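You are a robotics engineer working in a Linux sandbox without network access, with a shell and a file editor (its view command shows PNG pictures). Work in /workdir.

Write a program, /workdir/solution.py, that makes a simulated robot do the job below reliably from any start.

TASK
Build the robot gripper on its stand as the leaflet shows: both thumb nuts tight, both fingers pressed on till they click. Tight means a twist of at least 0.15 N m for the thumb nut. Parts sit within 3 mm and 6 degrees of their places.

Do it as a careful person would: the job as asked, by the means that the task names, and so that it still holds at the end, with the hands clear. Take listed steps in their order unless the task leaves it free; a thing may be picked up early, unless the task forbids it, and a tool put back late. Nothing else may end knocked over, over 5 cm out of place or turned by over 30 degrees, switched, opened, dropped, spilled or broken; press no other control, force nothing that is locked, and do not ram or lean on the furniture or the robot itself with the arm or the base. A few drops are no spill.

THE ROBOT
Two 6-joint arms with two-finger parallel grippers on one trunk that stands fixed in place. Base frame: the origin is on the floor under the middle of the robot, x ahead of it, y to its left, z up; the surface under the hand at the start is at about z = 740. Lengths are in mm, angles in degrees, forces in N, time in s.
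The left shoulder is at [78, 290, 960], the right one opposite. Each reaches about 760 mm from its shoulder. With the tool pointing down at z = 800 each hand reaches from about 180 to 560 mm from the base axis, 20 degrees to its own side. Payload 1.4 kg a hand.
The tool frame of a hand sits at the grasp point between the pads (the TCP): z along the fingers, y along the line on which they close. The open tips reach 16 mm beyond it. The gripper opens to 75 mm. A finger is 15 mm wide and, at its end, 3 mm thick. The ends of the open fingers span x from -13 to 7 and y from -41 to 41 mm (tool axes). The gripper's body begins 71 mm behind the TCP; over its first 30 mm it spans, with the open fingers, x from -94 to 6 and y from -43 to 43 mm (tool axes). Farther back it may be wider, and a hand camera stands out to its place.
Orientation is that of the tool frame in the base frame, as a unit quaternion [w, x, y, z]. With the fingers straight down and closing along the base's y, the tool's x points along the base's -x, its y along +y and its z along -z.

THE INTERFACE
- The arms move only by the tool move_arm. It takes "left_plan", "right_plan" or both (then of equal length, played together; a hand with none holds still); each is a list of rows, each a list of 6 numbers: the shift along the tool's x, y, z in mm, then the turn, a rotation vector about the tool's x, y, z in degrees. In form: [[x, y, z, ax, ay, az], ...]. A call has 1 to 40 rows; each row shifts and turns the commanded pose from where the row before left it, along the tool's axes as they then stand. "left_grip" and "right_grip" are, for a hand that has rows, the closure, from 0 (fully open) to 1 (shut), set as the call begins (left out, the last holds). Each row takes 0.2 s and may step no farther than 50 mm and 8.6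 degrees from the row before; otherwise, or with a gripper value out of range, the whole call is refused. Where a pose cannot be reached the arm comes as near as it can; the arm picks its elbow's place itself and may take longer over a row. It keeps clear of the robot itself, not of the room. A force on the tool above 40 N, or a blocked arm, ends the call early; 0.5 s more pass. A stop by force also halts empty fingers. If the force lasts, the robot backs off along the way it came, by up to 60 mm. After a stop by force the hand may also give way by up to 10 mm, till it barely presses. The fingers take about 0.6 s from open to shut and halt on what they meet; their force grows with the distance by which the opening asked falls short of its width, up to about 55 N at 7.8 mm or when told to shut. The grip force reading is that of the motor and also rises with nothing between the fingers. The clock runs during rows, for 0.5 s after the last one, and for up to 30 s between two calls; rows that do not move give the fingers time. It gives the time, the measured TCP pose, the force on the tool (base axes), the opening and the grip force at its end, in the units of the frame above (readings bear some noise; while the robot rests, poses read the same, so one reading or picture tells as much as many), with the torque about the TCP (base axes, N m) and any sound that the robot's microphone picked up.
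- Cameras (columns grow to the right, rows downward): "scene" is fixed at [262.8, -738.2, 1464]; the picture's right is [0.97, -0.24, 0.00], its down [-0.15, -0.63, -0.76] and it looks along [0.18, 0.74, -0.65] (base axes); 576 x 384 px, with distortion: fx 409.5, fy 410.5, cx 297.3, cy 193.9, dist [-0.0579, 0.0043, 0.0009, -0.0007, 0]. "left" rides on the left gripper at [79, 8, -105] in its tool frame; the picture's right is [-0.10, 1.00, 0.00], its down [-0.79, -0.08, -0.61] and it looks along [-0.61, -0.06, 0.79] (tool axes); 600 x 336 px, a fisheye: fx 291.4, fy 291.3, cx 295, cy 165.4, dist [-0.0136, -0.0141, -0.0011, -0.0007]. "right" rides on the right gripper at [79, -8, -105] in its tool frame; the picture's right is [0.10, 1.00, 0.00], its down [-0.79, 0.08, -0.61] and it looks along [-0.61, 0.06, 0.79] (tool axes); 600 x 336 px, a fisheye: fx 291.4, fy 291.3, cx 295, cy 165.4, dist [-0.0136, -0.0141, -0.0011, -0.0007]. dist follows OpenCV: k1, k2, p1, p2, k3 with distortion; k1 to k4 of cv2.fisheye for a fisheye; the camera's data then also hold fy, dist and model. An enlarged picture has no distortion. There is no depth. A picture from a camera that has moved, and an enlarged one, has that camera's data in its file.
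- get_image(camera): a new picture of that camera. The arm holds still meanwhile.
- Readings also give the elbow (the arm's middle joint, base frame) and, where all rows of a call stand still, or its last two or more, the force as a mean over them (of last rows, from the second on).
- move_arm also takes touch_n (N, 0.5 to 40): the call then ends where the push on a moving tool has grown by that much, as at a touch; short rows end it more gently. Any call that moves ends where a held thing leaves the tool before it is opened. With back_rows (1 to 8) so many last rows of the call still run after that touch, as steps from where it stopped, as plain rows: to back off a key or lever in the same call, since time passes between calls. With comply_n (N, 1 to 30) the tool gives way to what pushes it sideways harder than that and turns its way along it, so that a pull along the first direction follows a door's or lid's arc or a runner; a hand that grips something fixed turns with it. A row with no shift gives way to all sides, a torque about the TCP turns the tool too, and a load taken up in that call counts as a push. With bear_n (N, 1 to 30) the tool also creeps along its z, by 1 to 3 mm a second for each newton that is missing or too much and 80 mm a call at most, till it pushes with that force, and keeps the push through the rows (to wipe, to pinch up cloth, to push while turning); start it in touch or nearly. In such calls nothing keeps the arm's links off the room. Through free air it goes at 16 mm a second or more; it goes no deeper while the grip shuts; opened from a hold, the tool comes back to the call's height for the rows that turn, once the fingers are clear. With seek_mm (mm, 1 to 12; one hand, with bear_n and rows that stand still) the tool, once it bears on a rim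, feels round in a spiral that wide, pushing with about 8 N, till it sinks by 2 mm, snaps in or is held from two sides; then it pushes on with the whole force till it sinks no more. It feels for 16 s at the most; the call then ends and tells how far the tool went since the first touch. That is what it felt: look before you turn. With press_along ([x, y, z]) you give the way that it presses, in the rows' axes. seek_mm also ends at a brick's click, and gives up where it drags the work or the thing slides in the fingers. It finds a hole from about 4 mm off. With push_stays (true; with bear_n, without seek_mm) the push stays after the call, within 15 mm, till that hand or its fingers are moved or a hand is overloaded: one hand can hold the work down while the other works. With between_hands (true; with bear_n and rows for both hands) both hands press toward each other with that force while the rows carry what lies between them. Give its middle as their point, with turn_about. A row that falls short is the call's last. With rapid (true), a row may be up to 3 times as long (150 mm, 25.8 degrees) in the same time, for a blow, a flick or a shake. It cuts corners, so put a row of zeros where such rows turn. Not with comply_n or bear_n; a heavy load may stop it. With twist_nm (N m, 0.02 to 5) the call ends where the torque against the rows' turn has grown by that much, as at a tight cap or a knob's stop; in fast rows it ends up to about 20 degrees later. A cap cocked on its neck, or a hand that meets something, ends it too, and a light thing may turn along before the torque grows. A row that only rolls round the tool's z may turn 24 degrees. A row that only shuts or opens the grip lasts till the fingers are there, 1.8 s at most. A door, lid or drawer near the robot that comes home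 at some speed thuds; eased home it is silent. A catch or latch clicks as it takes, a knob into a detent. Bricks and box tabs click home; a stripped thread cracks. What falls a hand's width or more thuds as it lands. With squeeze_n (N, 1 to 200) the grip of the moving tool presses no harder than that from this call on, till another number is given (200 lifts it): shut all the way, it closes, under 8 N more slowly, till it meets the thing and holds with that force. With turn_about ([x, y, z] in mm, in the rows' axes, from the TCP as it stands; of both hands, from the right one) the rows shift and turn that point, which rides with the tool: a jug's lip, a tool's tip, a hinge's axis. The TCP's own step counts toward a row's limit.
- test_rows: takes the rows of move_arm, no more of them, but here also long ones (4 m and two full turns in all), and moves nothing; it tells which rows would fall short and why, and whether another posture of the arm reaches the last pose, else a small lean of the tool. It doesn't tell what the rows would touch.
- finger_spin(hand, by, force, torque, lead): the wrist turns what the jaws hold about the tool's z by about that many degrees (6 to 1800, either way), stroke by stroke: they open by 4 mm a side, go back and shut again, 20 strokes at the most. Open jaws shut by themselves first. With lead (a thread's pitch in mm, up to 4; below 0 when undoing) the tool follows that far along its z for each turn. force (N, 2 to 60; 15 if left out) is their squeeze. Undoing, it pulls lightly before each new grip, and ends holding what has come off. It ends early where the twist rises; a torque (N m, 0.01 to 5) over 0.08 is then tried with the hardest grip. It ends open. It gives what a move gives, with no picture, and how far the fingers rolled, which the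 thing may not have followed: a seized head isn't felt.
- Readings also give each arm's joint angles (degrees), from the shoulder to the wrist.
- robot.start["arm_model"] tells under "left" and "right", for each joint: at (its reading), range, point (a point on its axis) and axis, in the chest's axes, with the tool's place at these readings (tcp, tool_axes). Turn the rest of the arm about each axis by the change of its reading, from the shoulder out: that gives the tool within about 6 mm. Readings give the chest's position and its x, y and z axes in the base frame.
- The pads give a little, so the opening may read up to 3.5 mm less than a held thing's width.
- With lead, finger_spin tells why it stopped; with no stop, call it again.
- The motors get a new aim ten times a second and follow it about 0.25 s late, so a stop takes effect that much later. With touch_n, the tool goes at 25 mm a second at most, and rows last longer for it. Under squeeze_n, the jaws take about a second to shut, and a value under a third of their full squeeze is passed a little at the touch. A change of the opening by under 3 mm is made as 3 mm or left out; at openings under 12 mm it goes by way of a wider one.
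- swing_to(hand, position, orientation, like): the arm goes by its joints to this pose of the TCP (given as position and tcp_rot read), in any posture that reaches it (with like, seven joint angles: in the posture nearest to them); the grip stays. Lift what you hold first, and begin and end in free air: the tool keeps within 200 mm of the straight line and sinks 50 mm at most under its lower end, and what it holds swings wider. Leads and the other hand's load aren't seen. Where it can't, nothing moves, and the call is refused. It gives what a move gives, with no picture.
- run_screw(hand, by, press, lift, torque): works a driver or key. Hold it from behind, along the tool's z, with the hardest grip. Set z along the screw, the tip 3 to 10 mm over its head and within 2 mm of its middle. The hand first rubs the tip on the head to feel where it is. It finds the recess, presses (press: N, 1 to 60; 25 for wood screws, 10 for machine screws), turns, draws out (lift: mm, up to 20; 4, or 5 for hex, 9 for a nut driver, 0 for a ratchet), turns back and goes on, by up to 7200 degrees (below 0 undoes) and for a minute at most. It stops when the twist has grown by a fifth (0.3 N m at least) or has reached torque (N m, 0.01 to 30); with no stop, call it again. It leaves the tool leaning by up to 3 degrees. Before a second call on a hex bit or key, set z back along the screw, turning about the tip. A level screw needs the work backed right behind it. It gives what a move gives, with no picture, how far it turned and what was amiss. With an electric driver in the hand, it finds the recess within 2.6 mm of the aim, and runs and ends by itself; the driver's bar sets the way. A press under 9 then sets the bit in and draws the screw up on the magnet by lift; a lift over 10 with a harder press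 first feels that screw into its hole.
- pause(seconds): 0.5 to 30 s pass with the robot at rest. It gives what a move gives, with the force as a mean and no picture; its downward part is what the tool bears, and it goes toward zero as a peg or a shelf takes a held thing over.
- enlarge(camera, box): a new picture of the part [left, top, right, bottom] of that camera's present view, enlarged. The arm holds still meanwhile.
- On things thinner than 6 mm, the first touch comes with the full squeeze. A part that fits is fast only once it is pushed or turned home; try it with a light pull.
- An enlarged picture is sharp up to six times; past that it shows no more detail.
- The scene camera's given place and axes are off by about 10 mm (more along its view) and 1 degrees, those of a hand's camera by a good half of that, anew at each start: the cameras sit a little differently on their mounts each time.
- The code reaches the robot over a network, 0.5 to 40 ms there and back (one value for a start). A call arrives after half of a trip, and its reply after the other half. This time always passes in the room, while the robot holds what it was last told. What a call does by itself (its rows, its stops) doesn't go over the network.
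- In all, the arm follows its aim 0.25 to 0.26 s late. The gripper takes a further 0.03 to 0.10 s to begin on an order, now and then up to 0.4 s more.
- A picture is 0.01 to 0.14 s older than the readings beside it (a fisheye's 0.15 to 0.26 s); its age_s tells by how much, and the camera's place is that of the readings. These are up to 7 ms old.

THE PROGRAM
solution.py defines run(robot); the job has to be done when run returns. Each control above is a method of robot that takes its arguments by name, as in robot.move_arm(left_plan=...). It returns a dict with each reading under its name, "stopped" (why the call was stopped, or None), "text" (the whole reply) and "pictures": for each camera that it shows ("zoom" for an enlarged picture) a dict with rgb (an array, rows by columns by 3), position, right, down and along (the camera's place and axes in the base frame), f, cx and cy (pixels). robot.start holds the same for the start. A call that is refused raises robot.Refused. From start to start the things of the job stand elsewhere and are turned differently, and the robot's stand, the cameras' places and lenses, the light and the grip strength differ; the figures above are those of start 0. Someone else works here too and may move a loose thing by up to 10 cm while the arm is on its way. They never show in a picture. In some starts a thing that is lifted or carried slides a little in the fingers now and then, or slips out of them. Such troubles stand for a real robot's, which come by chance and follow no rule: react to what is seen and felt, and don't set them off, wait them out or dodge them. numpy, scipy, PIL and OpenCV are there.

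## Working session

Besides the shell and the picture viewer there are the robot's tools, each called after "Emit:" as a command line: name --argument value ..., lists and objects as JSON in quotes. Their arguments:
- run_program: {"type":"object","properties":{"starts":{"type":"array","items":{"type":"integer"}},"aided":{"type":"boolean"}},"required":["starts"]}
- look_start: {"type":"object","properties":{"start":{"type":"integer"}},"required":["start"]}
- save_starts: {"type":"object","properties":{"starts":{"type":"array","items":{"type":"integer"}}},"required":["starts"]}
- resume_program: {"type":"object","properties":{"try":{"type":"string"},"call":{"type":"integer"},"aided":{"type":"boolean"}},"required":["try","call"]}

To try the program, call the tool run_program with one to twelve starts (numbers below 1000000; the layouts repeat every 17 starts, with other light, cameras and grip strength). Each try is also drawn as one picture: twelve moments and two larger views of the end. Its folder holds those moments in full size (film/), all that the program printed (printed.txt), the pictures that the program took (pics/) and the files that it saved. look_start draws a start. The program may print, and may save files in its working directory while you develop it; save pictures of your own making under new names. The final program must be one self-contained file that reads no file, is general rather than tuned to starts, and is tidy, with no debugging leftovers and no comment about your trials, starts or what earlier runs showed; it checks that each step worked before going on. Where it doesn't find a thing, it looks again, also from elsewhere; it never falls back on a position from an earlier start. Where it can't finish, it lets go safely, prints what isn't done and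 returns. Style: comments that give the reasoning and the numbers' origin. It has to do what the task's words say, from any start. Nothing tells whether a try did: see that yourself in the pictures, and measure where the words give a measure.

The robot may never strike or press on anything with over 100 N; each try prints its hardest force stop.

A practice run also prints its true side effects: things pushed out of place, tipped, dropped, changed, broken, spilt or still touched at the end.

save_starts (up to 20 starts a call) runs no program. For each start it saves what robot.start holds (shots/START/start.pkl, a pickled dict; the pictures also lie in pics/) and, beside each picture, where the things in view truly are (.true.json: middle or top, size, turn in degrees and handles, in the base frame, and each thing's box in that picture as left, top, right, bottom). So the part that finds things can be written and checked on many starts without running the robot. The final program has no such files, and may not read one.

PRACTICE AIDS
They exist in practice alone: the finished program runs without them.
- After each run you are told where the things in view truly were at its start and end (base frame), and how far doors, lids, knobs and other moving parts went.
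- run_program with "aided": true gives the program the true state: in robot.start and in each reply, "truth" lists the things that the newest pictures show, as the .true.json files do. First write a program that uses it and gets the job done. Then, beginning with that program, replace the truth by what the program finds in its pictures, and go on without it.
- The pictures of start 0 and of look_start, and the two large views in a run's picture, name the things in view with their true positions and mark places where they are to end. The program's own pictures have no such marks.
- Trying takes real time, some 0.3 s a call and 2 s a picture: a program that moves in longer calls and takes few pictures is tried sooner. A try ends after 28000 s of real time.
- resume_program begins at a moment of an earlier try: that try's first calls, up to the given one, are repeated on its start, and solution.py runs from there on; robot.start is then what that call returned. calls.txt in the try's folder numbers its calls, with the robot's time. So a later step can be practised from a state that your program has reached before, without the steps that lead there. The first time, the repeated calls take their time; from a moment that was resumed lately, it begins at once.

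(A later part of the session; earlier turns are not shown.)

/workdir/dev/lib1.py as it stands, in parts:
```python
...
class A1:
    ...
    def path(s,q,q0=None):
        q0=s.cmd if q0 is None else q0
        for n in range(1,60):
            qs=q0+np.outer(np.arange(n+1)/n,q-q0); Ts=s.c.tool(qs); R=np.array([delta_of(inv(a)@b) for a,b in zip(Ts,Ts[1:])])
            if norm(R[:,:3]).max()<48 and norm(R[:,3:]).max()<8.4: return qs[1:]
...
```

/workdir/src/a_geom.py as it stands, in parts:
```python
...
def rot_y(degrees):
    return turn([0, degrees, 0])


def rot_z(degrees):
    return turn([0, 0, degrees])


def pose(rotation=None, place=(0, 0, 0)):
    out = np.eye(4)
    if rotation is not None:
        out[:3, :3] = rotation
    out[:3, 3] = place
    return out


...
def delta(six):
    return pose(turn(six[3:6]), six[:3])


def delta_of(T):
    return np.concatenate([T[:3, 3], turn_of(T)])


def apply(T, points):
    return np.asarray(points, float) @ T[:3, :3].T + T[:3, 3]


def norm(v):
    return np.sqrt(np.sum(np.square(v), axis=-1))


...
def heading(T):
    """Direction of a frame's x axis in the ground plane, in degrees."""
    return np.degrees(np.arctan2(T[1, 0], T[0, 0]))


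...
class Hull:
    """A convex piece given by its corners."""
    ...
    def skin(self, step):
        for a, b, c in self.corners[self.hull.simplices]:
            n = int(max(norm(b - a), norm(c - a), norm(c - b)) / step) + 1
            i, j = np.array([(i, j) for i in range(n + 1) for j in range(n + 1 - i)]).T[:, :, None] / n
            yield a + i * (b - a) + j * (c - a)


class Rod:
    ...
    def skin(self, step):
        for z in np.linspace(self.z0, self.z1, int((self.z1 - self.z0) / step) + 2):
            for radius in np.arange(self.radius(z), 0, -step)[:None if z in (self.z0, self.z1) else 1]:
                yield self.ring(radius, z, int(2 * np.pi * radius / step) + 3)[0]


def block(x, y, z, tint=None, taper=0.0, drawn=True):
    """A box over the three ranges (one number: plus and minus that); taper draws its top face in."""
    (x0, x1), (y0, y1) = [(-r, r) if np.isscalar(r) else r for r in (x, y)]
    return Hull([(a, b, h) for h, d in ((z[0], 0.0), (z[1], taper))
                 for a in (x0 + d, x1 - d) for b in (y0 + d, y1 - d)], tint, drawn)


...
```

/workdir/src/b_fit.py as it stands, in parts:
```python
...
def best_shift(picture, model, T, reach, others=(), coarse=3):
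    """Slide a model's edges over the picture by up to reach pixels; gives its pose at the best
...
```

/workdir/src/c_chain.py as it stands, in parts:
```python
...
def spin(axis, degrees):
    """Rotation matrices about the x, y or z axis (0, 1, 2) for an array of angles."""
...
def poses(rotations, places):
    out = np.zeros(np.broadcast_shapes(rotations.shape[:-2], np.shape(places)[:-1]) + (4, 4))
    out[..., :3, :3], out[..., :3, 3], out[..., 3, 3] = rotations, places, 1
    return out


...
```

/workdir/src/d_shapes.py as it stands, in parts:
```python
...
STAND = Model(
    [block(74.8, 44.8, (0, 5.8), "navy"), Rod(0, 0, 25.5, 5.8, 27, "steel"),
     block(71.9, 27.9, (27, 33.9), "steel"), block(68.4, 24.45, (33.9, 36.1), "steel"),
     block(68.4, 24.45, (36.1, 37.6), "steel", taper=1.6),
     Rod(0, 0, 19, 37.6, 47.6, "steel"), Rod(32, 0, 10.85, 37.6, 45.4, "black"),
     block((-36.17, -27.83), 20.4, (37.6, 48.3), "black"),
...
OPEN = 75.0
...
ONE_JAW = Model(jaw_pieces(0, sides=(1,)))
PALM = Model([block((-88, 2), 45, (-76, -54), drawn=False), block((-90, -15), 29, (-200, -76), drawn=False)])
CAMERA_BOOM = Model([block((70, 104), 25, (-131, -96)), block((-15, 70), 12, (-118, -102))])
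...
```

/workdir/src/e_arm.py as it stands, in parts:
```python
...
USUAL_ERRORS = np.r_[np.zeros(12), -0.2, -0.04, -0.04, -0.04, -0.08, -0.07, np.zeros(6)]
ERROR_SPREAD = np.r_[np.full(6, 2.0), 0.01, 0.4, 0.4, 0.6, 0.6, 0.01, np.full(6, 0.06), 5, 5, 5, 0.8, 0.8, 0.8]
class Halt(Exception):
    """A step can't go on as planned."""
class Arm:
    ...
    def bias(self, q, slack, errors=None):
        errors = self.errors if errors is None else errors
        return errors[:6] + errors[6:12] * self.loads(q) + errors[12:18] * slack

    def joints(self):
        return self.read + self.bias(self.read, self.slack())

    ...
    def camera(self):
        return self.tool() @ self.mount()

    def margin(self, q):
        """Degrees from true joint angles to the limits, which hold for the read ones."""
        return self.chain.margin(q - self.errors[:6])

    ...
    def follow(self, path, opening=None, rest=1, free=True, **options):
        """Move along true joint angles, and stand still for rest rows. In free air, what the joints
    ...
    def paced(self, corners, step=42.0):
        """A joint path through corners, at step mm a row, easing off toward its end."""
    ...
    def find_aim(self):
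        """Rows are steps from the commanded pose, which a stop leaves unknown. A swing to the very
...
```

```bash
cd /workdir && cat > src/f_space.py <<'E'
from e_arm import *
from scipy.spatial import cKDTree


# ----------------------------------------------------------------------------------------------
# The room round the arms: what stands where, how much air a pose leaves, and ways through it.
# ----------------------------------------------------------------------------------------------

FAR = 40.0  # gaps are not told apart beyond this
CELL = 10.0  # surface points are first tried in bunches of this size
BUNCH = 0.87 * CELL  # how far a point may lie from its bunch's middle


class Thing:
    """Something that stands on the table or in the gripper being built. kind is None for a fixture."""

    def __init__(self, kind, where, model=None):
        self.kind, self.pose, self.model = kind, where, model or kind.model
        self.built = False

    def middle(self):
        return apply(self.pose, self.model.middle)


class Bulk:
    """Convex pieces packed into one array, for a quick lower bound of the distance to them."""

    def __init__(self, pieces):
        planes = [(p if isinstance(p, Hull) else Hull(p.corners)).planes for p in pieces]
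        most = max(len(p) for p in planes)
        self.planes = np.array([np.resize(p, (most, 4)) for p in planes], np.float32)

    def depth(self, points):
        return (self.planes[..., :3] @ points.T.astype(np.float32) + self.planes[..., 3:]).max(1).min(0)


JAW_BULK, BODY_BULK = Bulk(ONE_JAW.pieces), Bulk(PALM.pieces + CAMERA_BOOM.pieces)


@lru_cache(maxsize=None)
def bulk_of(model):
    return Bulk(model.pieces)


@lru_cache(maxsize=None)
def bunches(model):
    """The middles of the cells that a model's skin passes through, and each skin point's cell."""
    cells, index = np.unique(np.floor(model.skin() / CELL), axis=0, return_inverse=True)
    return (cells + 0.5) * CELL, index.ravel()


def hand_depth(points, width):
    folded = np.c_[points[:, 0], np.abs(points[:, 1]) - width / 2, points[:, 2]]
    return np.minimum(JAW_BULK.depth(folded), BODY_BULK.depth(points))


def hand_corners(width):
    jaw = ONE_JAW.corners + [0, width / 2, 0]
    return np.vstack([jaw, jaw * [1, -1, 1], PALM.corners, CAMERA_BOOM.corners])


def least_depth(depth, model, T):
    """The least of depth(points) over the skin of a model that stands at T."""
    middles, index = bunches(model)
    rough = depth(apply(T, middles))
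    near = rough < min(rough.min() + 2 * BUNCH, FAR + BUNCH)
    return float(depth(apply(T, model.skin()[near[index]])).min()) if near.any() else FAR


def arm_balls(arm, q):
    """Balls (x, y, z, radius) that cover an arm: nine for its links, then those of the hand."""
    (shoulder, elbow, hinge, wrist), turns = arm.chain.links(q)
    links = [(shoulder + s * (elbow - shoulder), 55) for s in (0.5, 1.0)]
    links += [(elbow + s * (hinge - elbow), 50) for s in (0.25, 0.5, 0.75, 1.0)]
    links += [(wrist, 42), (wrist + 55 * turns[1][:, 0], 42), (wrist - 55 * turns[1][:, 0], 42)]
    hand = np.array([(-44, 0, -115, 45), (-44, 0, -65, 80), (-15, 35, -20, 35), (-15, -35, -20, 35),
                     (0, 0, 0, 45), (35, 0, -110, 25), (86, 0, -113, 28)], float)
    return np.vstack([[np.r_[p, r] for p, r in links], np.c_[apply(arm.chain.tool(q), hand[:, :3]), hand[:, 3]]])


class Room:
    def __init__(self, robot):
        self.robot = robot
        self.arms = [Arm(robot, side) for side in ("left", "right")]
        self.table = 740.0
        self.things = []
        self.walls = [block((-200, 125), 420, (0, 1000))]  # the robot's trunk and shoulder beam
        self.random = np.random.default_rng(1)

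    def other(self, arm):
        return self.arms[arm is self.arms[0]]

    def standing(self, skip=()):
        held = [arm.held[0] for arm in self.arms if arm.held]
        return [t for t in self.things if t not in skip and t not in held]

    def hand_gap(self, T, width, skip=(), floor=True):
        """Air between a hand and the table, the walls and the things."""
        corners = apply(T, hand_corners(width))
        gap = min([FAR] + [wall.depth(corners).min() for wall in self.walls])
        if floor:
            gap = min(gap, corners[:, 2].min() - self.table)
        back = inv(T)
        things = self.standing(skip)
        if things:
            reach = hand_depth(apply(back, [t.middle() for t in things]), width)
            for thing, distance in zip(things, reach):
                if distance - thing.model.radius < gap:
                    gap = min(gap, least_depth(lambda p: hand_depth(p, width), thing.model, back @ thing.pose))
        return gap

    def part_gap(self, model, T, skip=(), floor=True):
        """Air between a part at T and everything else."""
        corners = apply(T, model.corners)
        gap = min([FAR] + [wall.depth(corners).min() for wall in self.walls])
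        if floor:
            gap = min(gap, corners[:, 2].min() - self.table)
        for thing in self.standing(skip):
            if norm(thing.middle() - apply(T, model.middle)) - thing.model.radius - model.radius < gap:
                gap = min(gap, least_depth(bulk_of(model).depth, thing.model, inv(T) @ thing.pose))
        return gap

    def link_gap(self, arm, q):
        """Air round the forearm and the wrist."""
        balls = arm_balls(arm, q)[3:9]
        gap = min([FAR, (balls[:, 2] - balls[:, 3]).min() - self.table]
                  + [(wall.depth(balls[:, :3]) - balls[:, 3]).min() for wall in self.walls[1:]])
        for thing in self.standing():
            if (norm(balls[:, :3] - thing.middle()) - balls[:, 3]).min() - thing.model.radius < gap:
                gap = min(gap, (bulk_of(thing.model).depth(apply(inv(thing.pose), balls[:, :3])) - balls[:, 3]).min())
        return gap

    def arms_gap(self, arm, q, other_q=None):
        """Air between the two arms."""
        other = self.other(arm)
        a, b = arm_balls(arm, q), arm_balls(other, other.joints() if other_q is None else other_q)
        if arm.held:
            thing, grip = arm.held
            a = np.vstack([a, np.r_[apply(arm.chain.tool(q) @ grip, thing.model.middle), thing.model.radius]])
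        if other.held and other_q is None:
            thing, grip = other.held
            b = np.vstack([b, np.r_[apply(other.tool() @ grip, thing.model.middle), thing.model.radius]])
        return float((norm(a[:, None, :3] - b[:, :3]) - a[:, None, 3] - b[:, 3]).min())

    def gap(self, arm, q, alone=False):
        """Air round an arm, as it is now opened and laden, at joint angles q."""
        T = arm.chain.tool(q)
        gap = min(self.hand_gap(T, arm.width if arm.held else max(arm.width, arm.opening)), self.link_gap(arm, q))
        if arm.held:
            gap = min(gap, self.part_gap(arm.held[0].model, T @ arm.held[1]))
        return gap if alone else min(gap, self.arms_gap(arm, q) - 10)

    def route(self, arm, goal, alone=False, air=22.0):
        """Corners of a free way in joint space, or None. It keeps air all round; near an end that
        has less, the air only has to grow with the distance from that end."""
        start = arm.joints()
        ends = [(arm.chain.tool(q), self.gap(arm, q, alone)) for q in (start, goal)]

        def free(a, b):
            shares = np.linspace(0, 1, int(np.abs((b - a) * [10, 10, 8, 5, 4, 2.5]).sum() / 16) + 2)
            for share in shares[np.argsort(np.arange(len(shares)) % 4, kind="stable")]:
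                q = a + share * (b - a)
                place = arm.chain.tool(q)[:3, 3]
                needed = min([air] + [gap - 1.0 + 0.2 * norm(place - T[:3, 3]) for T, gap in ends])
                if self.gap(arm, q, alone) < needed:
                    return False
            return True

        if free(start, goal):
            return [goal]

        def raised(q, by, back):
            """Lifted from the shoulder, which is always in reach, and drawn in by the elbow."""
            q = q + [0, -by - back, 1.3 * back, -0.3 * back, 0, 0]
            return np.clip(q, arm.chain.limits[:, 0] + 6, arm.chain.limits[:, 1] - 6)

        ups = [(0, 0), (4, 0), (8, 0), (14, 0), (10, 10), (22, 0), (16, 16), (30, 10), (20, 30)]
        outs, ins = ([(by + back / 2, raised(q, by, back) if by else q) for by, back in ups] for q in (start, goal))
        outs = [(c, q) for c, q in outs if c == 0 or free(start, q)]
        ins = [(c, q) for c, q in ins if c == 0 or free(q, goal)]
        for _, a, b in sorted(((c + d, a, b) for c, a in outs for d, b in ins if c + d), key=lambda w: w[0]):
            if free(a, b):
                return [a, b, goal]
        return None

    def travel(self, arm, goal, opening=None, rest=1):
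        """Bring an arm to joint angles by a free way; the other arm makes room where it has to."""
        if arm.lost_aim and self.gap(arm, arm.joints()) > 20:
            arm.find_aim()
        corners = self.route(arm, goal) if self.arms_gap(arm, goal) > 25 else None
        if corners is None and not self.other(arm).held and self.park(self.other(arm)):
            corners = self.route(arm, goal)
        corners = corners or self.route(arm, goal, air=12.0)
        if corners is None:
            raise Halt("no free way for the %s arm" % arm.side)
        if not arm.follow(arm.paced(corners), opening, rest):
            raise Halt("the %s arm met something on its way" % arm.side)

    def park(self, arm):
        """Draw an arm back to its own side, high over the table."""
        goal = np.array([-12.0, 0.0, 85.0, 75.0, 90.0, 0.0])
        corners = self.route(arm, goal) or self.route(arm, goal, air=12.0)
        return corners is not None and arm.follow(arm.paced(corners), rest=0)
E
cat > src/g_look.py <<'E'
from f_space import *
from scipy.optimize import least_squares


# ----------------------------------------------------------------------------------------------
# Looking: where to put a camera, finding the stand, and learning the arms' errors from it.
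# ----------------------------------------------------------------------------------------------

def in_view(picture, things):
    """Things as (model, pose in the camera), to hide others; the camera's own hand comes first."""
    back = inv(picture.pose)
    return [picture.hand] + [(t.model, back @ t.pose) for t in things]


def lock_on(picture, model, guesses, reach, hiders, spread):
    """A model's pose in the camera from rough guesses: slide each over the picture, fit the best ones."""
    slid = sorted((best_shift(picture, model, T, reach, hiders) for T in guesses), key=lambda s: -s[1])
    found = []
    for T, _ in slid[:3]:
        result = fit([(picture, model, lambda _: hiders)], lambda v: [T @ delta(v)], spread)
        found.append((T @ delta(result.values), result))
    return max(found, key=lambda f: f[1].share)


def coloured(picture):
    """Log colour against the table's, which fills most of any picture: brightness, red over blue, green."""
    if not hasattr(picture, "colours"):
        logs = np.log(cv2.GaussianBlur(picture.rgb.astype(np.float32), (0, 0), 1.0) + 6)
        logs = logs @ np.array([[1, 1, 1], [3, 0, -3], [-1.5, 3, -1.5]], np.float32).T / 3
        picture.colours = logs - np.median(logs[::4, ::4].reshape(-1, 3), 0)
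    return picture.colours


def on_plane(picture, pixels, height):
    """Where the lines of sight through pixels meet a level plane (base frame)."""
    rays = picture.rays(pixels) @ picture.pose[:3, :3].T
    return picture.pose[:3, 3] + rays * ((height - picture.pose[2, 3]) / np.minimum(rays[..., 2:], -1e-3))


class Sight(Room):
    def __init__(self, robot):
        super().__init__(robot)
        self.stand = None
        self.sightings = []  # (arm, joints, slack, stand's pose in the camera, weight matrix)
        self.jaw_sightings = []  # (arm, tool's pose in the camera, weight matrix)

    def viewpoints(self, arm, target, distance, elevation, aside=(-8, 8), above=(6, 16), count=3000):
        """Reachable joint angles that point the camera at a target, with each one's camera place.

        The target is put above the picture's middle by some degrees, where the jaws don't hide it."""
        draw = lambda span: self.random.uniform(*span, count)
        to = target - arm.chain.foot
        # At no pitch and roll the camera looks level, and upside down as it does on a hand that hangs.
        level = np.array([[0.0, 0, 1], [1, 0, 0], [0, 1, 0]])
        gaze = spin(2, np.degrees(np.arctan2(to[1], to[0])) + draw((-100, 100))) @ spin(1, draw(elevation))
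        axes = gaze @ spin(0, draw((-35, 35))) @ level @ spin(0, -draw(above)) @ spin(1, draw(aside))
        places = target - gaze[:, :, 0] * draw(distance)[:, None]
        q = arm.chain.joints(poses(axes, places) @ inv(arm.mount()))
        good = arm.margin(q) > 5
        return q[good], places[good]

    def go_first(self, arm, candidates, costs, accept=None, tries=250):
        """Go to the cheapest joint angles that are free, acceptable and have a way to them."""
        ways = 0
        for k in np.argsort(costs)[:tries]:
            q = candidates[k]
            if self.gap(arm, q, alone=True) < 25 or (self.other(arm).held and self.arms_gap(arm, q) < 40):
                continue
            if accept is None or accept(q):
                try:
                    self.travel(arm, q, rest=2)
                    return True
                except Halt:
                    ways += 1
                    if ways == 4 or arm.lost_aim:
                        break
        return False

    def effort(self, arm, q):
        """Roughly the seconds of travel to joint angles, and more if the other arm has to move away."""
        crowded = norm(arm.chain.tool(q)[..., :3, 3] - self.other(arm).tool()[:3, 3]) < 260
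        return np.abs((q - arm.joints()) * [10, 10, 8, 5, 5, 5]).max(-1) / 200 + 2.0 * crowded

    def look_at(self, arm, target, radius, distance, elevation):
        """A picture of a place from the nearest free viewpoint, or None."""
        q, _ = self.viewpoints(arm, target, distance, elevation)
        return arm.picture(target, radius) if self.go_first(arm, q, self.effort(arm, q)) else None

    # The stand -------------------------------------------------------------------------------

    def find_stand(self):
        """The stand is the one big blue thing. Until it is found, the hands stay 230 mm over the table,
        clear of its 115 mm studs, and short of the leaflet."""
        for x, y, pitch in ((290, 130, 0), (330, 250, 12), (260, 60, 15), (380, 330, 0)):
            for arm in self.arms:
                side = -arm.chain.sign
                tool = pose(rot_z(-25 * side) @ rot_y(180 - pitch), (x, y * side, self.table + 250))
                self.travel(arm, arm.chain.joints(tool), OPEN, rest=2)
                picture = arm.picture(apply(arm.camera(), [0, 0, 100.0]), 1e3)
                if self.spot_stand(picture):
                    return
        raise Halt("the stand is nowhere to be seen")

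    def spot_stand(self, picture):
        colours = coloured(picture)
        blue = ((colours[..., 1] < -0.55) & (colours[..., 0] < 0)).astype(np.uint8)
        _, _, boxes, middles = cv2.connectedComponentsWithStats(cv2.dilate(blue, np.ones((9, 9), np.uint8)))
        for k in 1 + np.argsort(-boxes[1:, 4])[:2]:
            place = on_plane(picture, middles[k], self.table)
            guesses = [inv(picture.pose) @ pose(rot_z(a), place) for a in range(0, 360, 6)]
            T, result = lock_on(picture, STAND, guesses, 0.15 * picture.f, [picture.hand], [30] * 3 + [5] * 3)
            if result.share > 0.45 and result.counts[0] > 80:
                seen = picture.pose @ T
                self.stand = Thing(None, pose(rot_z(heading(seen)), (*seen[:2, 3], self.table)), STAND)
                self.things.append(self.stand)
                self.note_stand(picture, T, result)
                return True
        return False

    def note_stand(self, picture, T, result):
        # The arm's pose repeats to about 0.3 mm and 0.06 degrees, however sharp the picture is.
        doubt = result.covariance + np.diag(np.repeat([0.35, 0.06], 3) ** 2)
        self.sightings.append((picture.arm, picture.read, picture.slack, T, np.linalg.inv(np.linalg.cholesky(doubt))))
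        self.adjust()

    def see_jaws(self, arm):
        """The jaws in the hand's own camera tie that camera to the tool."""
        picture = arm.picture(arm.tool()[:3, 3], 70)
        model, T = picture.hand
        slid = best_shift(picture, model, T, 0.12 * picture.f)[0]
        T = pose(T[:3, :3], slid[:3, 3])
        result = fit([(picture, model, None)], lambda v: [T @ delta(v)], [4] * 3 + [0.8] * 3, reaches=(14, 10, 6, 3))
        if result.share > 0.35:
            doubt = result.covariance + np.diag(np.repeat([0.3, 0.4], 3) ** 2)
            self.jaw_sightings.append((arm, T @ delta(result.values), np.linalg.inv(np.linalg.cholesky(doubt))))

    def adjust(self):
        """Find the errors of both arms, and the stand's place, that explain all sightings best."""
        guess = self.stand.pose
        count = len(USUAL_ERRORS)

        def unpack(v):
            errors = {arm: USUAL_ERRORS + ERROR_SPREAD * v[k * count:][:count] for k, arm in enumerate(self.arms)}
            x, y, z, a = v[-4:]
            return errors, pose(rot_z(heading(guess) + 5 * a), (guess[0, 3] + 50 * x, guess[1, 3] + 50 * y, 740 + 2 * z))

        def misses(v):
            errors, stand = unpack(v)
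            out = [v]
            for arm in self.arms:
                mount = arm.mount(errors[arm])
                own = [s for s in self.sightings if s[0] is arm]
                if own:
                    q, slack = np.array([s[1] for s in own]), np.array([s[2] for s in own])
                    cameras = arm.chain.tool(q + arm.bias(q, slack, errors[arm])) @ mount
                    out += [s[4] @ delta_of(inv(camera @ s[3]) @ stand) for s, camera in zip(own, cameras)]
                out += [weight @ delta_of(inv(mount @ T)) for a, T, weight in self.jaw_sightings if a is arm]
            return np.concatenate(out)

        start = np.r_[np.concatenate([(arm.errors - USUAL_ERRORS) / ERROR_SPREAD for arm in self.arms]), np.zeros(4)]
        errors, self.stand.pose = unpack(least_squares(misses, start, loss="soft_l1", f_scale=2.5, max_nfev=15).x)
        self.table = self.stand.pose[2, 3]
        for arm in self.arms:
            arm.errors = errors[arm]

    def calibrate(self, views=8):
        """The readings put a hand several degrees from where it is, so each arm looks at the stand from
        postures as unlike as possible. The first views are from far off, while the errors are unknown."""
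        for arm in self.arms:
            self.see_jaws(arm)
        for arm in self.arms:
            visited = []
            for attempt in range(2 * views):
                known = sum(s[0] is arm for s in self.sightings)
                if known >= views:
                    break
                target = apply(self.stand.pose, [0, -10, 45.0])
                q, _ = self.viewpoints(arm, target, (330, 420) if known < 2 else (230, 400),
                                       (40, 75) if known < 2 else (22, 85), aside=(-20, 20), above=(4, 18))
                tips = arm.chain.tool(q)[:, :3, 3]
                high = (tips[:, 2] > self.table + (190 if known < 2 else 125)) & (tips[:, 0] < target[0] + 30)
                q = q[high]
                novelty = np.min([norm((q - v) * [2, 1, 1, 1, 1, 0.6]) for v in visited or [arm.joints()]], 0)
                if not self.go_first(arm, q, -novelty if visited else novelty):
                    continue
                visited.append(arm.joints())
                picture = arm.picture(target, 130 if known < 2 else 100)
                T = inv(picture.pose) @ self.stand.pose
                guesses = [T @ pose(rot_z(a)) for a in ((0, -3, 3, -6, 6) if known < 3 else (0,))]
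                T, result = lock_on(picture, STAND, guesses, (0.2 if known < 3 else 0.06) * picture.f,
                                    [picture.hand], [15] * 3 + [3] * 3)
                if result.share > 0.45 and result.counts[0] > 100:
                    self.note_stand(picture, T, result)
            if sum(s[0] is arm for s in self.sightings) < 4:
                raise Halt("the %s camera can't make out the stand" % arm.side)
            self.see_jaws(arm)
            self.adjust()
            self.park(arm)
E
cat > solution.py <<'E'
import sys; sys.path.insert(0,'/workdir/src')
from g_look import *
import pickle,time
np.set_printoptions(precision=2,suppress=True,linewidth=170)
def slim(p):
    return dict(rgb=p.rgb,f=p.f,centre=p.centre,told=p.told,pose=p.pose,side=p.arm.side,read=p.read,slack=p.slack,width=p.arm.width,mount=p.arm.mount())
def run(robot):
    t0=time.time()
    c=Sight(robot)
    for a in c.arms: a.find_aim()
    c.find_stand(); c.calibrate()
    log=open('log.txt','w')
    for a in c.arms:
        print(a.side,a.errors[:6],a.errors[6:12],a.errors[12:18],a.errors[18:],file=log)
        R=np.array([delta_of(inv(a.chain.tool(s[1]+a.bias(s[1],s[2]))@a.mount()@s[3])@c.stand.pose) for s in c.sightings if s[0] is a]); print(len(R),R.std(0),[delta_of(inv(a.mount()@T)) for b,T,w in c.jaw_sightings if b is a],file=log)
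    print(c.stand.pose[:3,3],heading(c.stand.pose),time.time()-t0,c.arms[1].reply['t'],file=log)
    shots=[]
    for a in c.arms:
        s=-a.chain.sign
        for x,y in [(280,520),(460,520),(640,480),(640,290),(460,310),(280,310),(280,100),(460,100),(640,95)]:
            p=c.look_at(a,np.array([x,y*s,c.table]),150,(330,420),(45,85))
            if p is None: print('no view',x,y*s,file=log); continue
            shots.append(slim(p))
        c.park(a)
    print(time.time()-t0,c.arms[1].reply['t'],file=log); log.close()
    pickle.dump(dict(shots=shots,stand=c.stand.pose,errors=[a.errors for a in c.arms]),open('survey.pkl','wb'))
E
```

```text
(no output)
```

```bash
cd /workdir; ls; wc -l src/*.py; cat solution.py
```

```text
dev
pics
runs
shots
solution.py
src
start0
tmp
  267 src/a_geom.py
  180 src/b_fit.py
   92 src/c_chain.py
  147 src/d_shapes.py
  199 src/e_arm.py
  203 src/f_space.py
  198 src/g_look.py
 1286 total
import sys; sys.path.insert(0,'/workdir/src')
from g_look import *
import pickle,time
np.set_printoptions(precision=2,suppress=True,linewidth=170)
def slim(p):
    return dict(rgb=p.rgb,f=p.f,centre=p.centre,told=p.told,pose=p.pose,side=p.arm.side,read=p.read,slack=p.slack,width=p.arm.width,mount=p.arm.mount())
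def run(robot):
    t0=time.time()
    c=Sight(robot)
    for a in c.arms: a.find_aim()
    c.find_stand(); c.calibrate()
    log=open('log.txt','w')
    for a in c.arms:
        print(a.side,a.errors[:6],a.errors[6:12],a.errors[12:18],a.errors[18:],file=log)
        R=np.array([delta_of(inv(a.chain.tool(s[1]+a.bias(s[1],s[2]))@a.mount()@s[3])@c.stand.pose) for s in c.sightings if s[0] is a]); print(len(R),R.std(0),[delta_of(inv(a.mount()@T)) for b,T,w in c.jaw_sightings if b is a],file=log)
    print(c.stand.pose[:3,3],heading(c.stand.pose),time.time()-t0,c.arms[1].reply['t'],file=log)
    shots=[]
    for a in c.arms:
        s=-a.chain.sign
        for x,y in [(280,520),(460,520),(640,480),(640,290),(460,310),(280,310),(280,100),(460,100),(640,95)]:
            p=c.look_at(a,np.array([x,y*s,c.table]),150,(330,420),(45,85))
            if p is None: print('no view',x,y*s,file=log); continue
            shots.append(slim(p))
        c.park(a)
    print(time.time()-t0,c.arms[1].reply['t'],file=log); log.close()
    pickle.dump(dict(shots=shots,stand=c.stand.pose,errors=[a.errors for a in c.arms]),open('survey.pkl','wb'))
```

```bash
cd /workdir; cat src/a_geom.py src/b_fit.py
```

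```text
import cv2
import numpy as np
from scipy.spatial import ConvexHull
from scipy.spatial.transform import Rotation

cv2.setNumThreads(1)


# ----------------------------------------------------------------------------------------------
# Poses: 4 x 4 matrices, in mm. Small changes are six numbers: a shift (mm) and a turn (degrees).
# ----------------------------------------------------------------------------------------------

def turn(vector):
    """Rotation matrix of a rotation vector in degrees."""
    return cv2.Rodrigues(np.radians(np.asarray(vector, float)))[0]


def turn_of(matrix):
    """Rotation vector in degrees of a rotation matrix."""
    m = matrix
    v = np.array([m[2, 1] - m[1, 2], m[0, 2] - m[2, 0], m[1, 0] - m[0, 1]]) / 2
    sin, cos = np.sqrt(v @ v), (m[0, 0] + m[1, 1] + m[2, 2] - 1) / 2
    if cos < -0.9:
        return Rotation.from_matrix(m[:3, :3]).as_rotvec(degrees=True)
    return np.degrees(v * (np.arctan2(sin, cos) / sin if sin > 1e-9 else 1.0))


def rot_x(degrees):
    return turn([degrees, 0, 0])


def rot_y(degrees):
    return turn([0, degrees, 0])


def rot_z(degrees):
    return turn([0, 0, degrees])


def pose(rotation=None, place=(0, 0, 0)):
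    out = np.eye(4)
    if rotation is not None:
        out[:3, :3] = rotation
    out[:3, 3] = place
    return out


def shift(x=0.0, y=0.0, z=0.0):
    return pose(None, (x, y, z))


def inv(T):
    return pose(T[:3, :3].T, -T[:3, :3].T @ T[:3, 3])


def delta(six):
    return pose(turn(six[3:6]), six[:3])


def delta_of(T):
    return np.concatenate([T[:3, 3], turn_of(T)])


def apply(T, points):
    return np.asarray(points, float) @ T[:3, :3].T + T[:3, 3]


def norm(v):
    return np.sqrt(np.sum(np.square(v), axis=-1))


def unit(v):
    return v / np.maximum(norm(v), 1e-12)[..., None]


def wrap(degrees, period=360.0):
    return (degrees + period / 2) % period - period / 2


def heading(T):
    """Direction of a frame's x axis in the ground plane, in degrees."""
    return np.degrees(np.arctan2(T[1, 0], T[0, 0]))


def lean(T):
    """Angle of a frame's z axis from the upright, in degrees."""
    return np.degrees(np.arccos(np.clip(T[2, 2], -1, 1)))


# ----------------------------------------------------------------------------------------------
# Solid models: unions of convex pieces, less convex holes.
# ----------------------------------------------------------------------------------------------

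EDGE_STEP = 0.7  # mm between the points that stand for an edge


class Hull:
    """A convex piece given by its corners."""

    def __init__(self, corners, tint=None, drawn=True):
        self.corners, self.tint, self.drawn = np.array(corners, float), tint, drawn
        self.hull = ConvexHull(self.corners)
        planes = self.hull.equations
        self.planes = planes[np.unique(planes.round(5), axis=0, return_index=True)[1]]

    def depth(self, points):
        """How far points lie outside (below 0: inside)."""
        return (points @ self.planes[:, :3].T + self.planes[:, 3]).max(-1)

    def span(self, eye, rays):
        """Where the lines eye + t * ray enter and leave the piece."""
        slope = self.planes[:, :3] @ rays.T
        slope[np.abs(slope) < 1e-12] = 1e-12
        t = -(self.planes[:, :3] @ eye + self.planes[:, 3])[:, None] / slope
        return np.where(slope < 0, t, -1e9).max(0), np.where(slope > 0, t, 1e9).min(0)

    def edges(self):
        hull = self.hull
        for i, face in enumerate(hull.simplices):
            for k, j in enumerate(hull.neighbors[i]):
                if j > i and hull.equations[i, :3] @ hull.equations[j, :3] < 0.98:
                    a, b = self.corners[np.delete(face, k)]
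                    n = max(1, int(norm(b - a) / EDGE_STEP))
                    yield a + np.outer((np.arange(n) + 0.5) / n, b - a), np.tile(unit(b - a), (n, 1))

    def outline(self, eye):
        return []

    def skin(self, step):
        for a, b, c in self.corners[self.hull.simplices]:
            n = int(max(norm(b - a), norm(c - a), norm(c - b)) / step) + 1
            i, j = np.array([(i, j) for i in range(n + 1) for j in range(n + 1 - i)]).T[:, :, None] / n
            yield a + i * (b - a) + j * (c - a)


class Rod:
    """An upright cylinder, or a cone's stump where a top radius is given."""

    def __init__(self, x, y, radius, z0, z1, tint=None, top=None, drawn=True):
        self.xy, self.z0, self.z1, self.tint, self.drawn = np.array([x, y], float), z0, z1, tint, drawn
        self.r0, self.r1 = radius, radius if top is None else top
        self.corners = np.vstack([self.ring(self.r0, z0, 12)[0], self.ring(self.r1, z1, 12)[0]])

    def ring(self, radius, z, n):
        a = np.arange(n) * 2 * np.pi / n
        return (np.c_[self.xy + radius * np.c_[np.cos(a), np.sin(a)], np.full(n, z)],
                np.c_[-np.sin(a), np.cos(a), np.zeros(n)])

    def radius(self, z):
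        return self.r0 + (self.r1 - self.r0) * (z - self.z0) / (self.z1 - self.z0)

    def depth(self, points):
        z = points[..., 2]
        return np.maximum(norm(points[..., :2] - self.xy) - self.radius(z), np.maximum(self.z0 - z, z - self.z1))

    def span(self, eye, rays):
        e, flat = eye[:2] - self.xy, rays[:, :2]
        a = np.maximum((flat * flat).sum(1), 1e-12)
        mid = -(flat @ e) / a
        square = mid * mid - (e @ e - min(self.r0, self.r1) ** 2) / a
        half = np.where(square > 0, np.sqrt(np.abs(square)), -1.0)
        dz = np.where(np.abs(rays[:, 2]) < 1e-12, 1e-12, rays[:, 2])
        ta, tb = (self.z0 - eye[2]) / dz, (self.z1 - eye[2]) / dz
        return np.maximum(mid - half, np.minimum(ta, tb)), np.minimum(mid + half, np.maximum(ta, tb))

    def edges(self):
        for radius, z in ((self.r0, self.z0), (self.r1, self.z1)):
            yield self.ring(radius, z, 4 * max(3, int(np.pi * radius / EDGE_STEP / 2)))

    def outline(self, eye):
        """The two lines along which the line of sight grazes the side."""
        e = eye[:2] - self.xy
        far = norm(e)
        if far <= self.r0 or self.r0 != self.r1:
            return []
        n = max(1, int((self.z1 - self.z0) / EDGE_STEP))
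        z = self.z0 + (np.arange(n) + 0.5) * (self.z1 - self.z0) / n
        angles = np.arctan2(e[1], e[0]) + np.array([-1, 1]) * np.arccos(self.r0 / far)
        return [(np.c_[np.tile(self.xy + self.r0 * np.array([np.cos(a), np.sin(a)]), (n, 1)), z],
                 np.tile([0.0, 0.0, 1.0], (n, 1))) for a in angles]

    def skin(self, step):
        for z in np.linspace(self.z0, self.z1, int((self.z1 - self.z0) / step) + 2):
            for radius in np.arange(self.radius(z), 0, -step)[:None if z in (self.z0, self.z1) else 1]:
                yield self.ring(radius, z, int(2 * np.pi * radius / step) + 3)[0]


def block(x, y, z, tint=None, taper=0.0, drawn=True):
    """A box over the three ranges (one number: plus and minus that); taper draws its top face in."""
    (x0, x1), (y0, y1) = [(-r, r) if np.isscalar(r) else r for r in (x, y)]
    return Hull([(a, b, h) for h, d in ((z[0], 0.0), (z[1], taper))
                 for a in (x0 + d, x1 - d) for b in (y0 + d, y1 - d)], tint, drawn)


class Model:
    """The shape of a thing, with the creases and outlines that a picture would show."""

    def __init__(self, pieces, holes=()):
        self.pieces, self.holes = list(pieces), list(holes)
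        self.corners = np.vstack([p.corners for p in self.pieces])
        self.low, self.high = self.corners.min(0), self.corners.max(0)
        self.middle = (self.low + self.high) / 2
        self.radius = norm(self.corners - self.middle).max()
        self.cuts = [[h for h in self.holes if (h.corners.min(0) < p.corners.max(0)).all()
                      and (h.corners.max(0) > p.corners.min(0)).all()] for p in self.pieces]
        self._creases = self._skin = None

    def depth(self, points):
        return np.min([piece.depth(points) for piece in self.pieces], 0)

    def skin(self):
        """Points all over the surface, no more than about 3 mm apart."""
        if self._skin is None:
            points = np.vstack([p for piece in self.pieces for p in piece.skin(2.0)])
            points = points[self.depth(points) > -0.5]
            for hole in self.holes:
                points = points[hole.depth(points) > 0.01]
            outward = np.argsort(-norm(points - self.middle))
            self._skin = points[outward][np.unique(np.floor(points[outward] / 2.5), axis=0, return_index=True)[1]]
        return self._skin

    def piece_at(self, points):
        """Index of the piece that holds each point, or -1."""
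        index = np.full(points.shape[:-1], -1)
        for i, piece in enumerate(self.pieces):
            index[piece.depth(points) < 0] = i
        for hole in self.holes:
            index[hole.depth(points) < 0] = -1
        return index

    def creases(self):
        """Points and directions of the pieces' edges, less those buried or lying in a plain face."""
        if self._creases is None:
            found = [e for p in self.pieces + self.holes if p.drawn for e in p.edges()]
            points, along = (np.vstack(v) for v in zip(*found))
            side = unit(np.cross(along, [0.31, 0.57, 0.76]))
            angle = np.arange(16)[:, None, None] * np.pi / 8 + 0.01
            ring = self.piece_at(points + 0.1 * (np.cos(angle) * side + np.sin(angle) * np.cross(along, side)))
            filled = (ring >= 0).sum(0)
            names = [p.tint for p in self.pieces]
            tint = np.array([names.index(n) for n in names])[ring]
            mixed = np.where(ring >= 0, tint, -1).max(0) != np.where(ring >= 0, tint, 999).min(0)
            keep = (filled > 0) & (filled < 16) & ((filled != 8) | mixed)
            self._creases = points[keep], along[keep]
        return self._creases

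    def lines(self, eye):
        found = [self.creases()] + [o for p in self.pieces if p.drawn for o in p.outline(eye)]
        return (np.vstack(v) for v in zip(*found))

    def hit(self, eye, rays):
        """For lines eye + t * ray: t at the first solid met (inf: none), and that piece's index."""
        first, which = np.full(len(rays), np.inf), np.full(len(rays), -1)
        to = self.middle - eye
        near = np.flatnonzero((rays @ to) ** 2 > (to @ to - self.radius ** 2) * (rays * rays).sum(1))
        if len(near):
            rays, best, index = rays[near], first[near], which[near]
            gaps = {id(h): h.span(eye, rays) for h in self.holes}
            for i, (piece, cuts) in enumerate(zip(self.pieces, self.cuts)):
                enter, leave = piece.span(eye, rays)
                for hole in cuts + cuts[:-1]:
                    a, b = gaps[id(hole)]
                    enter = np.where((a <= enter) & (b > enter), b, enter)
                met = (leave > enter + 1e-4) & (enter < best) & (leave > 0)
                best[met], index[met] = enter[met], i
            first[near], which[near] = best, index
        return first, which
from a_geom import *


# ----------------------------------------------------------------------------------------------
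# Pictures, and the fitting of models to their edges.
# ----------------------------------------------------------------------------------------------

class Picture:
    """An enlarged picture, which is a plain pinhole view. Its frame: x right, y down, z along."""

    def __init__(self, data):
        self.rgb = np.asarray(data["rgb"])
        self.f, self.centre = float(data["f"]), np.array([data["cx"], data["cy"]], float)
        self.size = np.array(self.rgb.shape[1::-1])
        self.told = camera_pose(data)
        self._slopes = None

    def pixels(self, points):
        return self.f * points[..., :2] / np.maximum(points[..., 2:], 1.0) + self.centre

    def rays(self, pixels):
        flat = (np.asarray(pixels, float) - self.centre) / self.f
        return np.concatenate([flat, np.ones(flat.shape[:-1] + (1,))], -1)

    def holds(self, pixels, margin=3):
        return ((pixels >= margin) & (pixels < self.size - 1 - margin)).all(-1)

    def slopes(self):
        """Colour gradients, in units of the picture's grain. A logarithm evens out light and shade."""
        if self._slopes is None:
            image = self.rgb.astype(np.float32)
            image = cv2.GaussianBlur(np.log(image + 0.35 * image.mean() + 4), (0, 0), 0.9)
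            dx, dy = cv2.Scharr(image, -1, 1, 0) / 32, cv2.Scharr(image, -1, 0, 1) / 32
            grain = np.median(np.sqrt((dx * dx + dy * dy).sum(-1)))
            grain = max(float(grain), 0.004)
            self._slopes = dx / grain, dy / grain
        return self._slopes


def camera_pose(data):
    axes = np.array([data["right"], data["down"], data["along"]], float).T
    return pose(Rotation.from_matrix(axes).as_matrix(), data["position"])


def sample(image, pixels):
    pixels = pixels.astype(np.float32)
    return cv2.remap(image, pixels[..., 0], pixels[..., 1], cv2.INTER_LINEAR, borderMode=cv2.BORDER_CONSTANT)


def visible_edges(picture, model, T, others=(), spacing=5.0):
    """A model's edge points that the picture shows, about spacing pixels apart, with their normals
    in the picture. T is the model's pose in the camera; others are (model, pose) that may hide it."""
    eye = inv(T)[:3, 3]
    points, along = model.lines(eye)
    seen = apply(T, points)
    pixels = picture.pixels(seen)
    tangent = picture.pixels(seen + EDGE_STEP * along @ T[:3, :3].T) - pixels
    length = norm(tangent)
    marks = np.floor(np.cumsum(np.minimum(length, spacing)) / spacing + 1e-6)
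    keep = np.flatnonzero((np.diff(marks, prepend=0) > 0) & picture.holds(pixels) & (seen[:, 2] > 20))
    reach = 1 - 0.4 / norm(seen[keep])
    clear = model.hit(eye, points[keep] - eye)[0] > reach
    for other, where in others:
        back = inv(where)
        clear &= other.hit(back[:3, 3], seen[keep] @ back[:3, :3].T)[0] > reach
    keep = keep[clear]
    return points[keep], unit(tangent[keep])[:, ::-1] * [1, -1]


def edge_profiles(picture, pixels, normals, reach):
    """Edge strength across each model edge, from -reach to reach pixels."""
    steps = np.arange(-reach - 1, reach + 2)
    tangents = normals[:, ::-1] * [-1, 1]
    line = pixels[:, None] + steps[:, None] * normals[:, None]
    dx, dy = (sum(sample(g, line + s * tangents[:, None]) for s in (-1.7, 0, 1.7)) / 3 for g in picture.slopes())
    nx, ny = (normals[:, i, None, None].astype(np.float32) for i in (0, 1))
    across, slant = norm(dx * nx + dy * ny), norm(dx * ny - dy * nx)
    return across, slant


def edge_marks(picture, pixels, normals, reach):
    """Candidate edges across each model edge: offsets in pixels, and a belief from 0 to 1."""
    across, slant = edge_profiles(picture, pixels, normals, reach)
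    before, here, after = across[:, :-2], across[:, 1:-1], across[:, 2:]
    peak = (here > before) & (here >= after)
    offset = np.arange(-reach, reach + 1) + 0.5 * (after - before) / np.maximum(2 * here - before - after, 1e-6) * peak
    strength = np.maximum(here - 2.2 * slant[:, 1:-1] - 1.0, 0)
    belief = peak * strength / (strength + 3.0)
    best = np.argsort(-belief, 1)[:, :6]
    return np.take_along_axis(offset, best, 1), np.take_along_axis(belief, best, 1)


class Fit:
    """What fit() found: parameters, their covariance, and per term the count of visible edge points
    and the share of them that lie on an edge of the picture."""

    def __init__(self, values, covariance, counts, shares):
        self.values, self.covariance, self.counts, self.shares = values, covariance, counts, shares
        self.spread = np.sqrt(np.diag(covariance))
        self.share = float(np.dot(counts, shares) / max(1, sum(counts)))


def fit(terms, poses, spread, start=None, reaches=(14, 7, 3), spacing=5.0):
    """Fit parameters so that model edges fall on picture edges.

    terms: (picture, model, hiders) each, where hiders(T) lists what may hide the model when it
    stands at T in the camera. poses(values) gives each term's T. spread: how far each parameter is
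    expected to lie from zero. Each edge point is drawn to all picture edges within its reach by a
    weight that narrows step by step, so a wrong neighbour does not hold it."""
    spread = np.asarray(spread, float)
    values = np.zeros(len(spread)) if start is None else np.array(start, float)
    prior = np.diag(spread ** -2.0)
    for reach in reaches:
        now = poses(values)
        nudged = [poses(values + 1e-3 * e) for e in np.eye(len(values))]
        rows, offsets, beliefs, counts = [], [], [], []
        for k, ((picture, model, hiders), T) in enumerate(zip(terms, now)):
            points, normals = visible_edges(picture, model, T, hiders(T) if hiders else (), spacing)
            counts.append(len(points))
            if len(points):
                pixels = picture.pixels(apply(T, points))
                rows.append(np.stack([((picture.pixels(apply(n[k], points)) - pixels) * normals).sum(1)
                                      for n in nudged], 1) / 1e-3)
                offset, belief = edge_marks(picture, pixels, normals, reach)
                offsets.append(offset)
                beliefs.append(belief)
        if not rows:
            return Fit(values, np.diag(spread ** 2), counts, [0.0] * len(terms))
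        rows, offsets, beliefs = np.vstack(rows), np.vstack(offsets), np.vstack(beliefs)
        step = np.zeros(len(values))
        for width in np.repeat(np.geomspace(reach / 2, max(0.7, reach / 6), 4), 3):
            weight = beliefs * np.exp(-0.5 * ((offsets - (rows @ step)[:, None]) / width) ** 2)
            total = weight.sum(1)
            aim = (weight * offsets).sum(1) / np.maximum(total, 1e-9)
            # Neighbouring points err alike, so each counts as a tenth of a measurement.
            trust = 0.1 * total / (total + 0.15) / width ** 2
            information = rows.T @ (rows * trust[:, None]) + prior
            step = np.linalg.solve(information, rows.T @ (trust * aim) - prior @ values)
        values = values + step
    on_edge = np.minimum(1.5 * (beliefs * np.exp(-0.5 * ((offsets - (rows @ step)[:, None]) / 1.2) ** 2)).max(1), 1)
    shares = [float(s.mean()) if len(s) else 0.0 for s in np.split(on_edge, np.cumsum(counts)[:-1])]
    return Fit(values, np.linalg.inv(information), counts, shares)


def best_shift(picture, model, T, reach, others=(), coarse=3):
    """Slide a model's edges over the picture by up to reach pixels; gives its pose at the best
    match and the match from 0 to 1."""
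    points, normals = visible_edges(picture, model, T, others, 7.0)
    if len(points) < 8:
        return T, 0.0
    maps = direction_maps(picture, coarse)
    r = int(reach / coarse) + 1
    padded = np.pad(maps, ((0, 0), (r, r), (r, r)))
    cells = np.minimum((picture.pixels(apply(T, points)) / coarse).astype(int), np.array(maps.shape[:0:-1]) - 1)
    bins = np.round(np.arctan2(normals[:, 1], normals[:, 0]) / np.pi * len(maps)).astype(int) % len(maps)
    total = np.zeros((2 * r + 1, 2 * r + 1), np.float32)
    for (u, v), b in zip(cells, bins):
        total += padded[b, v:v + 2 * r + 1, u:u + 2 * r + 1]
    v, u = np.unravel_index(total.argmax(), total.shape)
    middle = apply(T, model.middle)
    a, b = unit(middle), unit(picture.rays(picture.pixels(middle) + coarse * np.array([u - r, v - r])))
    return pose(turn(np.degrees(np.cross(a, b)))) @ T, float(total.max() / len(points))


def direction_maps(picture, coarse, count=12):
    """For each of count directions, a shrunk map of where the picture has edges that face that way."""
    cache = picture.__dict__.setdefault("_maps", {})
    if coarse not in cache:
        dx, dy = picture.slopes()
        xx, yy, xy = (cv2.blur((a * b).sum(-1), (3, 3)) for a, b in ((dx, dx), (dy, dy), (dx, dy)))
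        strength = np.maximum(np.sqrt(np.hypot(xx - yy, 2 * xy)) - 2.0, 0)
        strength /= strength + 3.0
        angle = np.arctan2(2 * xy, xx - yy) / 2
        maps = []
        for k in range(count):
            one = strength * np.maximum(np.cos(2 * (angle - k * np.pi / count)), 0) ** 6
            one = cv2.dilate(one, np.ones((coarse, coarse), np.uint8))[coarse // 2::coarse, coarse // 2::coarse]
            maps.append(cv2.GaussianBlur(one, (0, 0), 0.6))
        cache[coarse] = np.array(maps)
    return cache[coarse]
```

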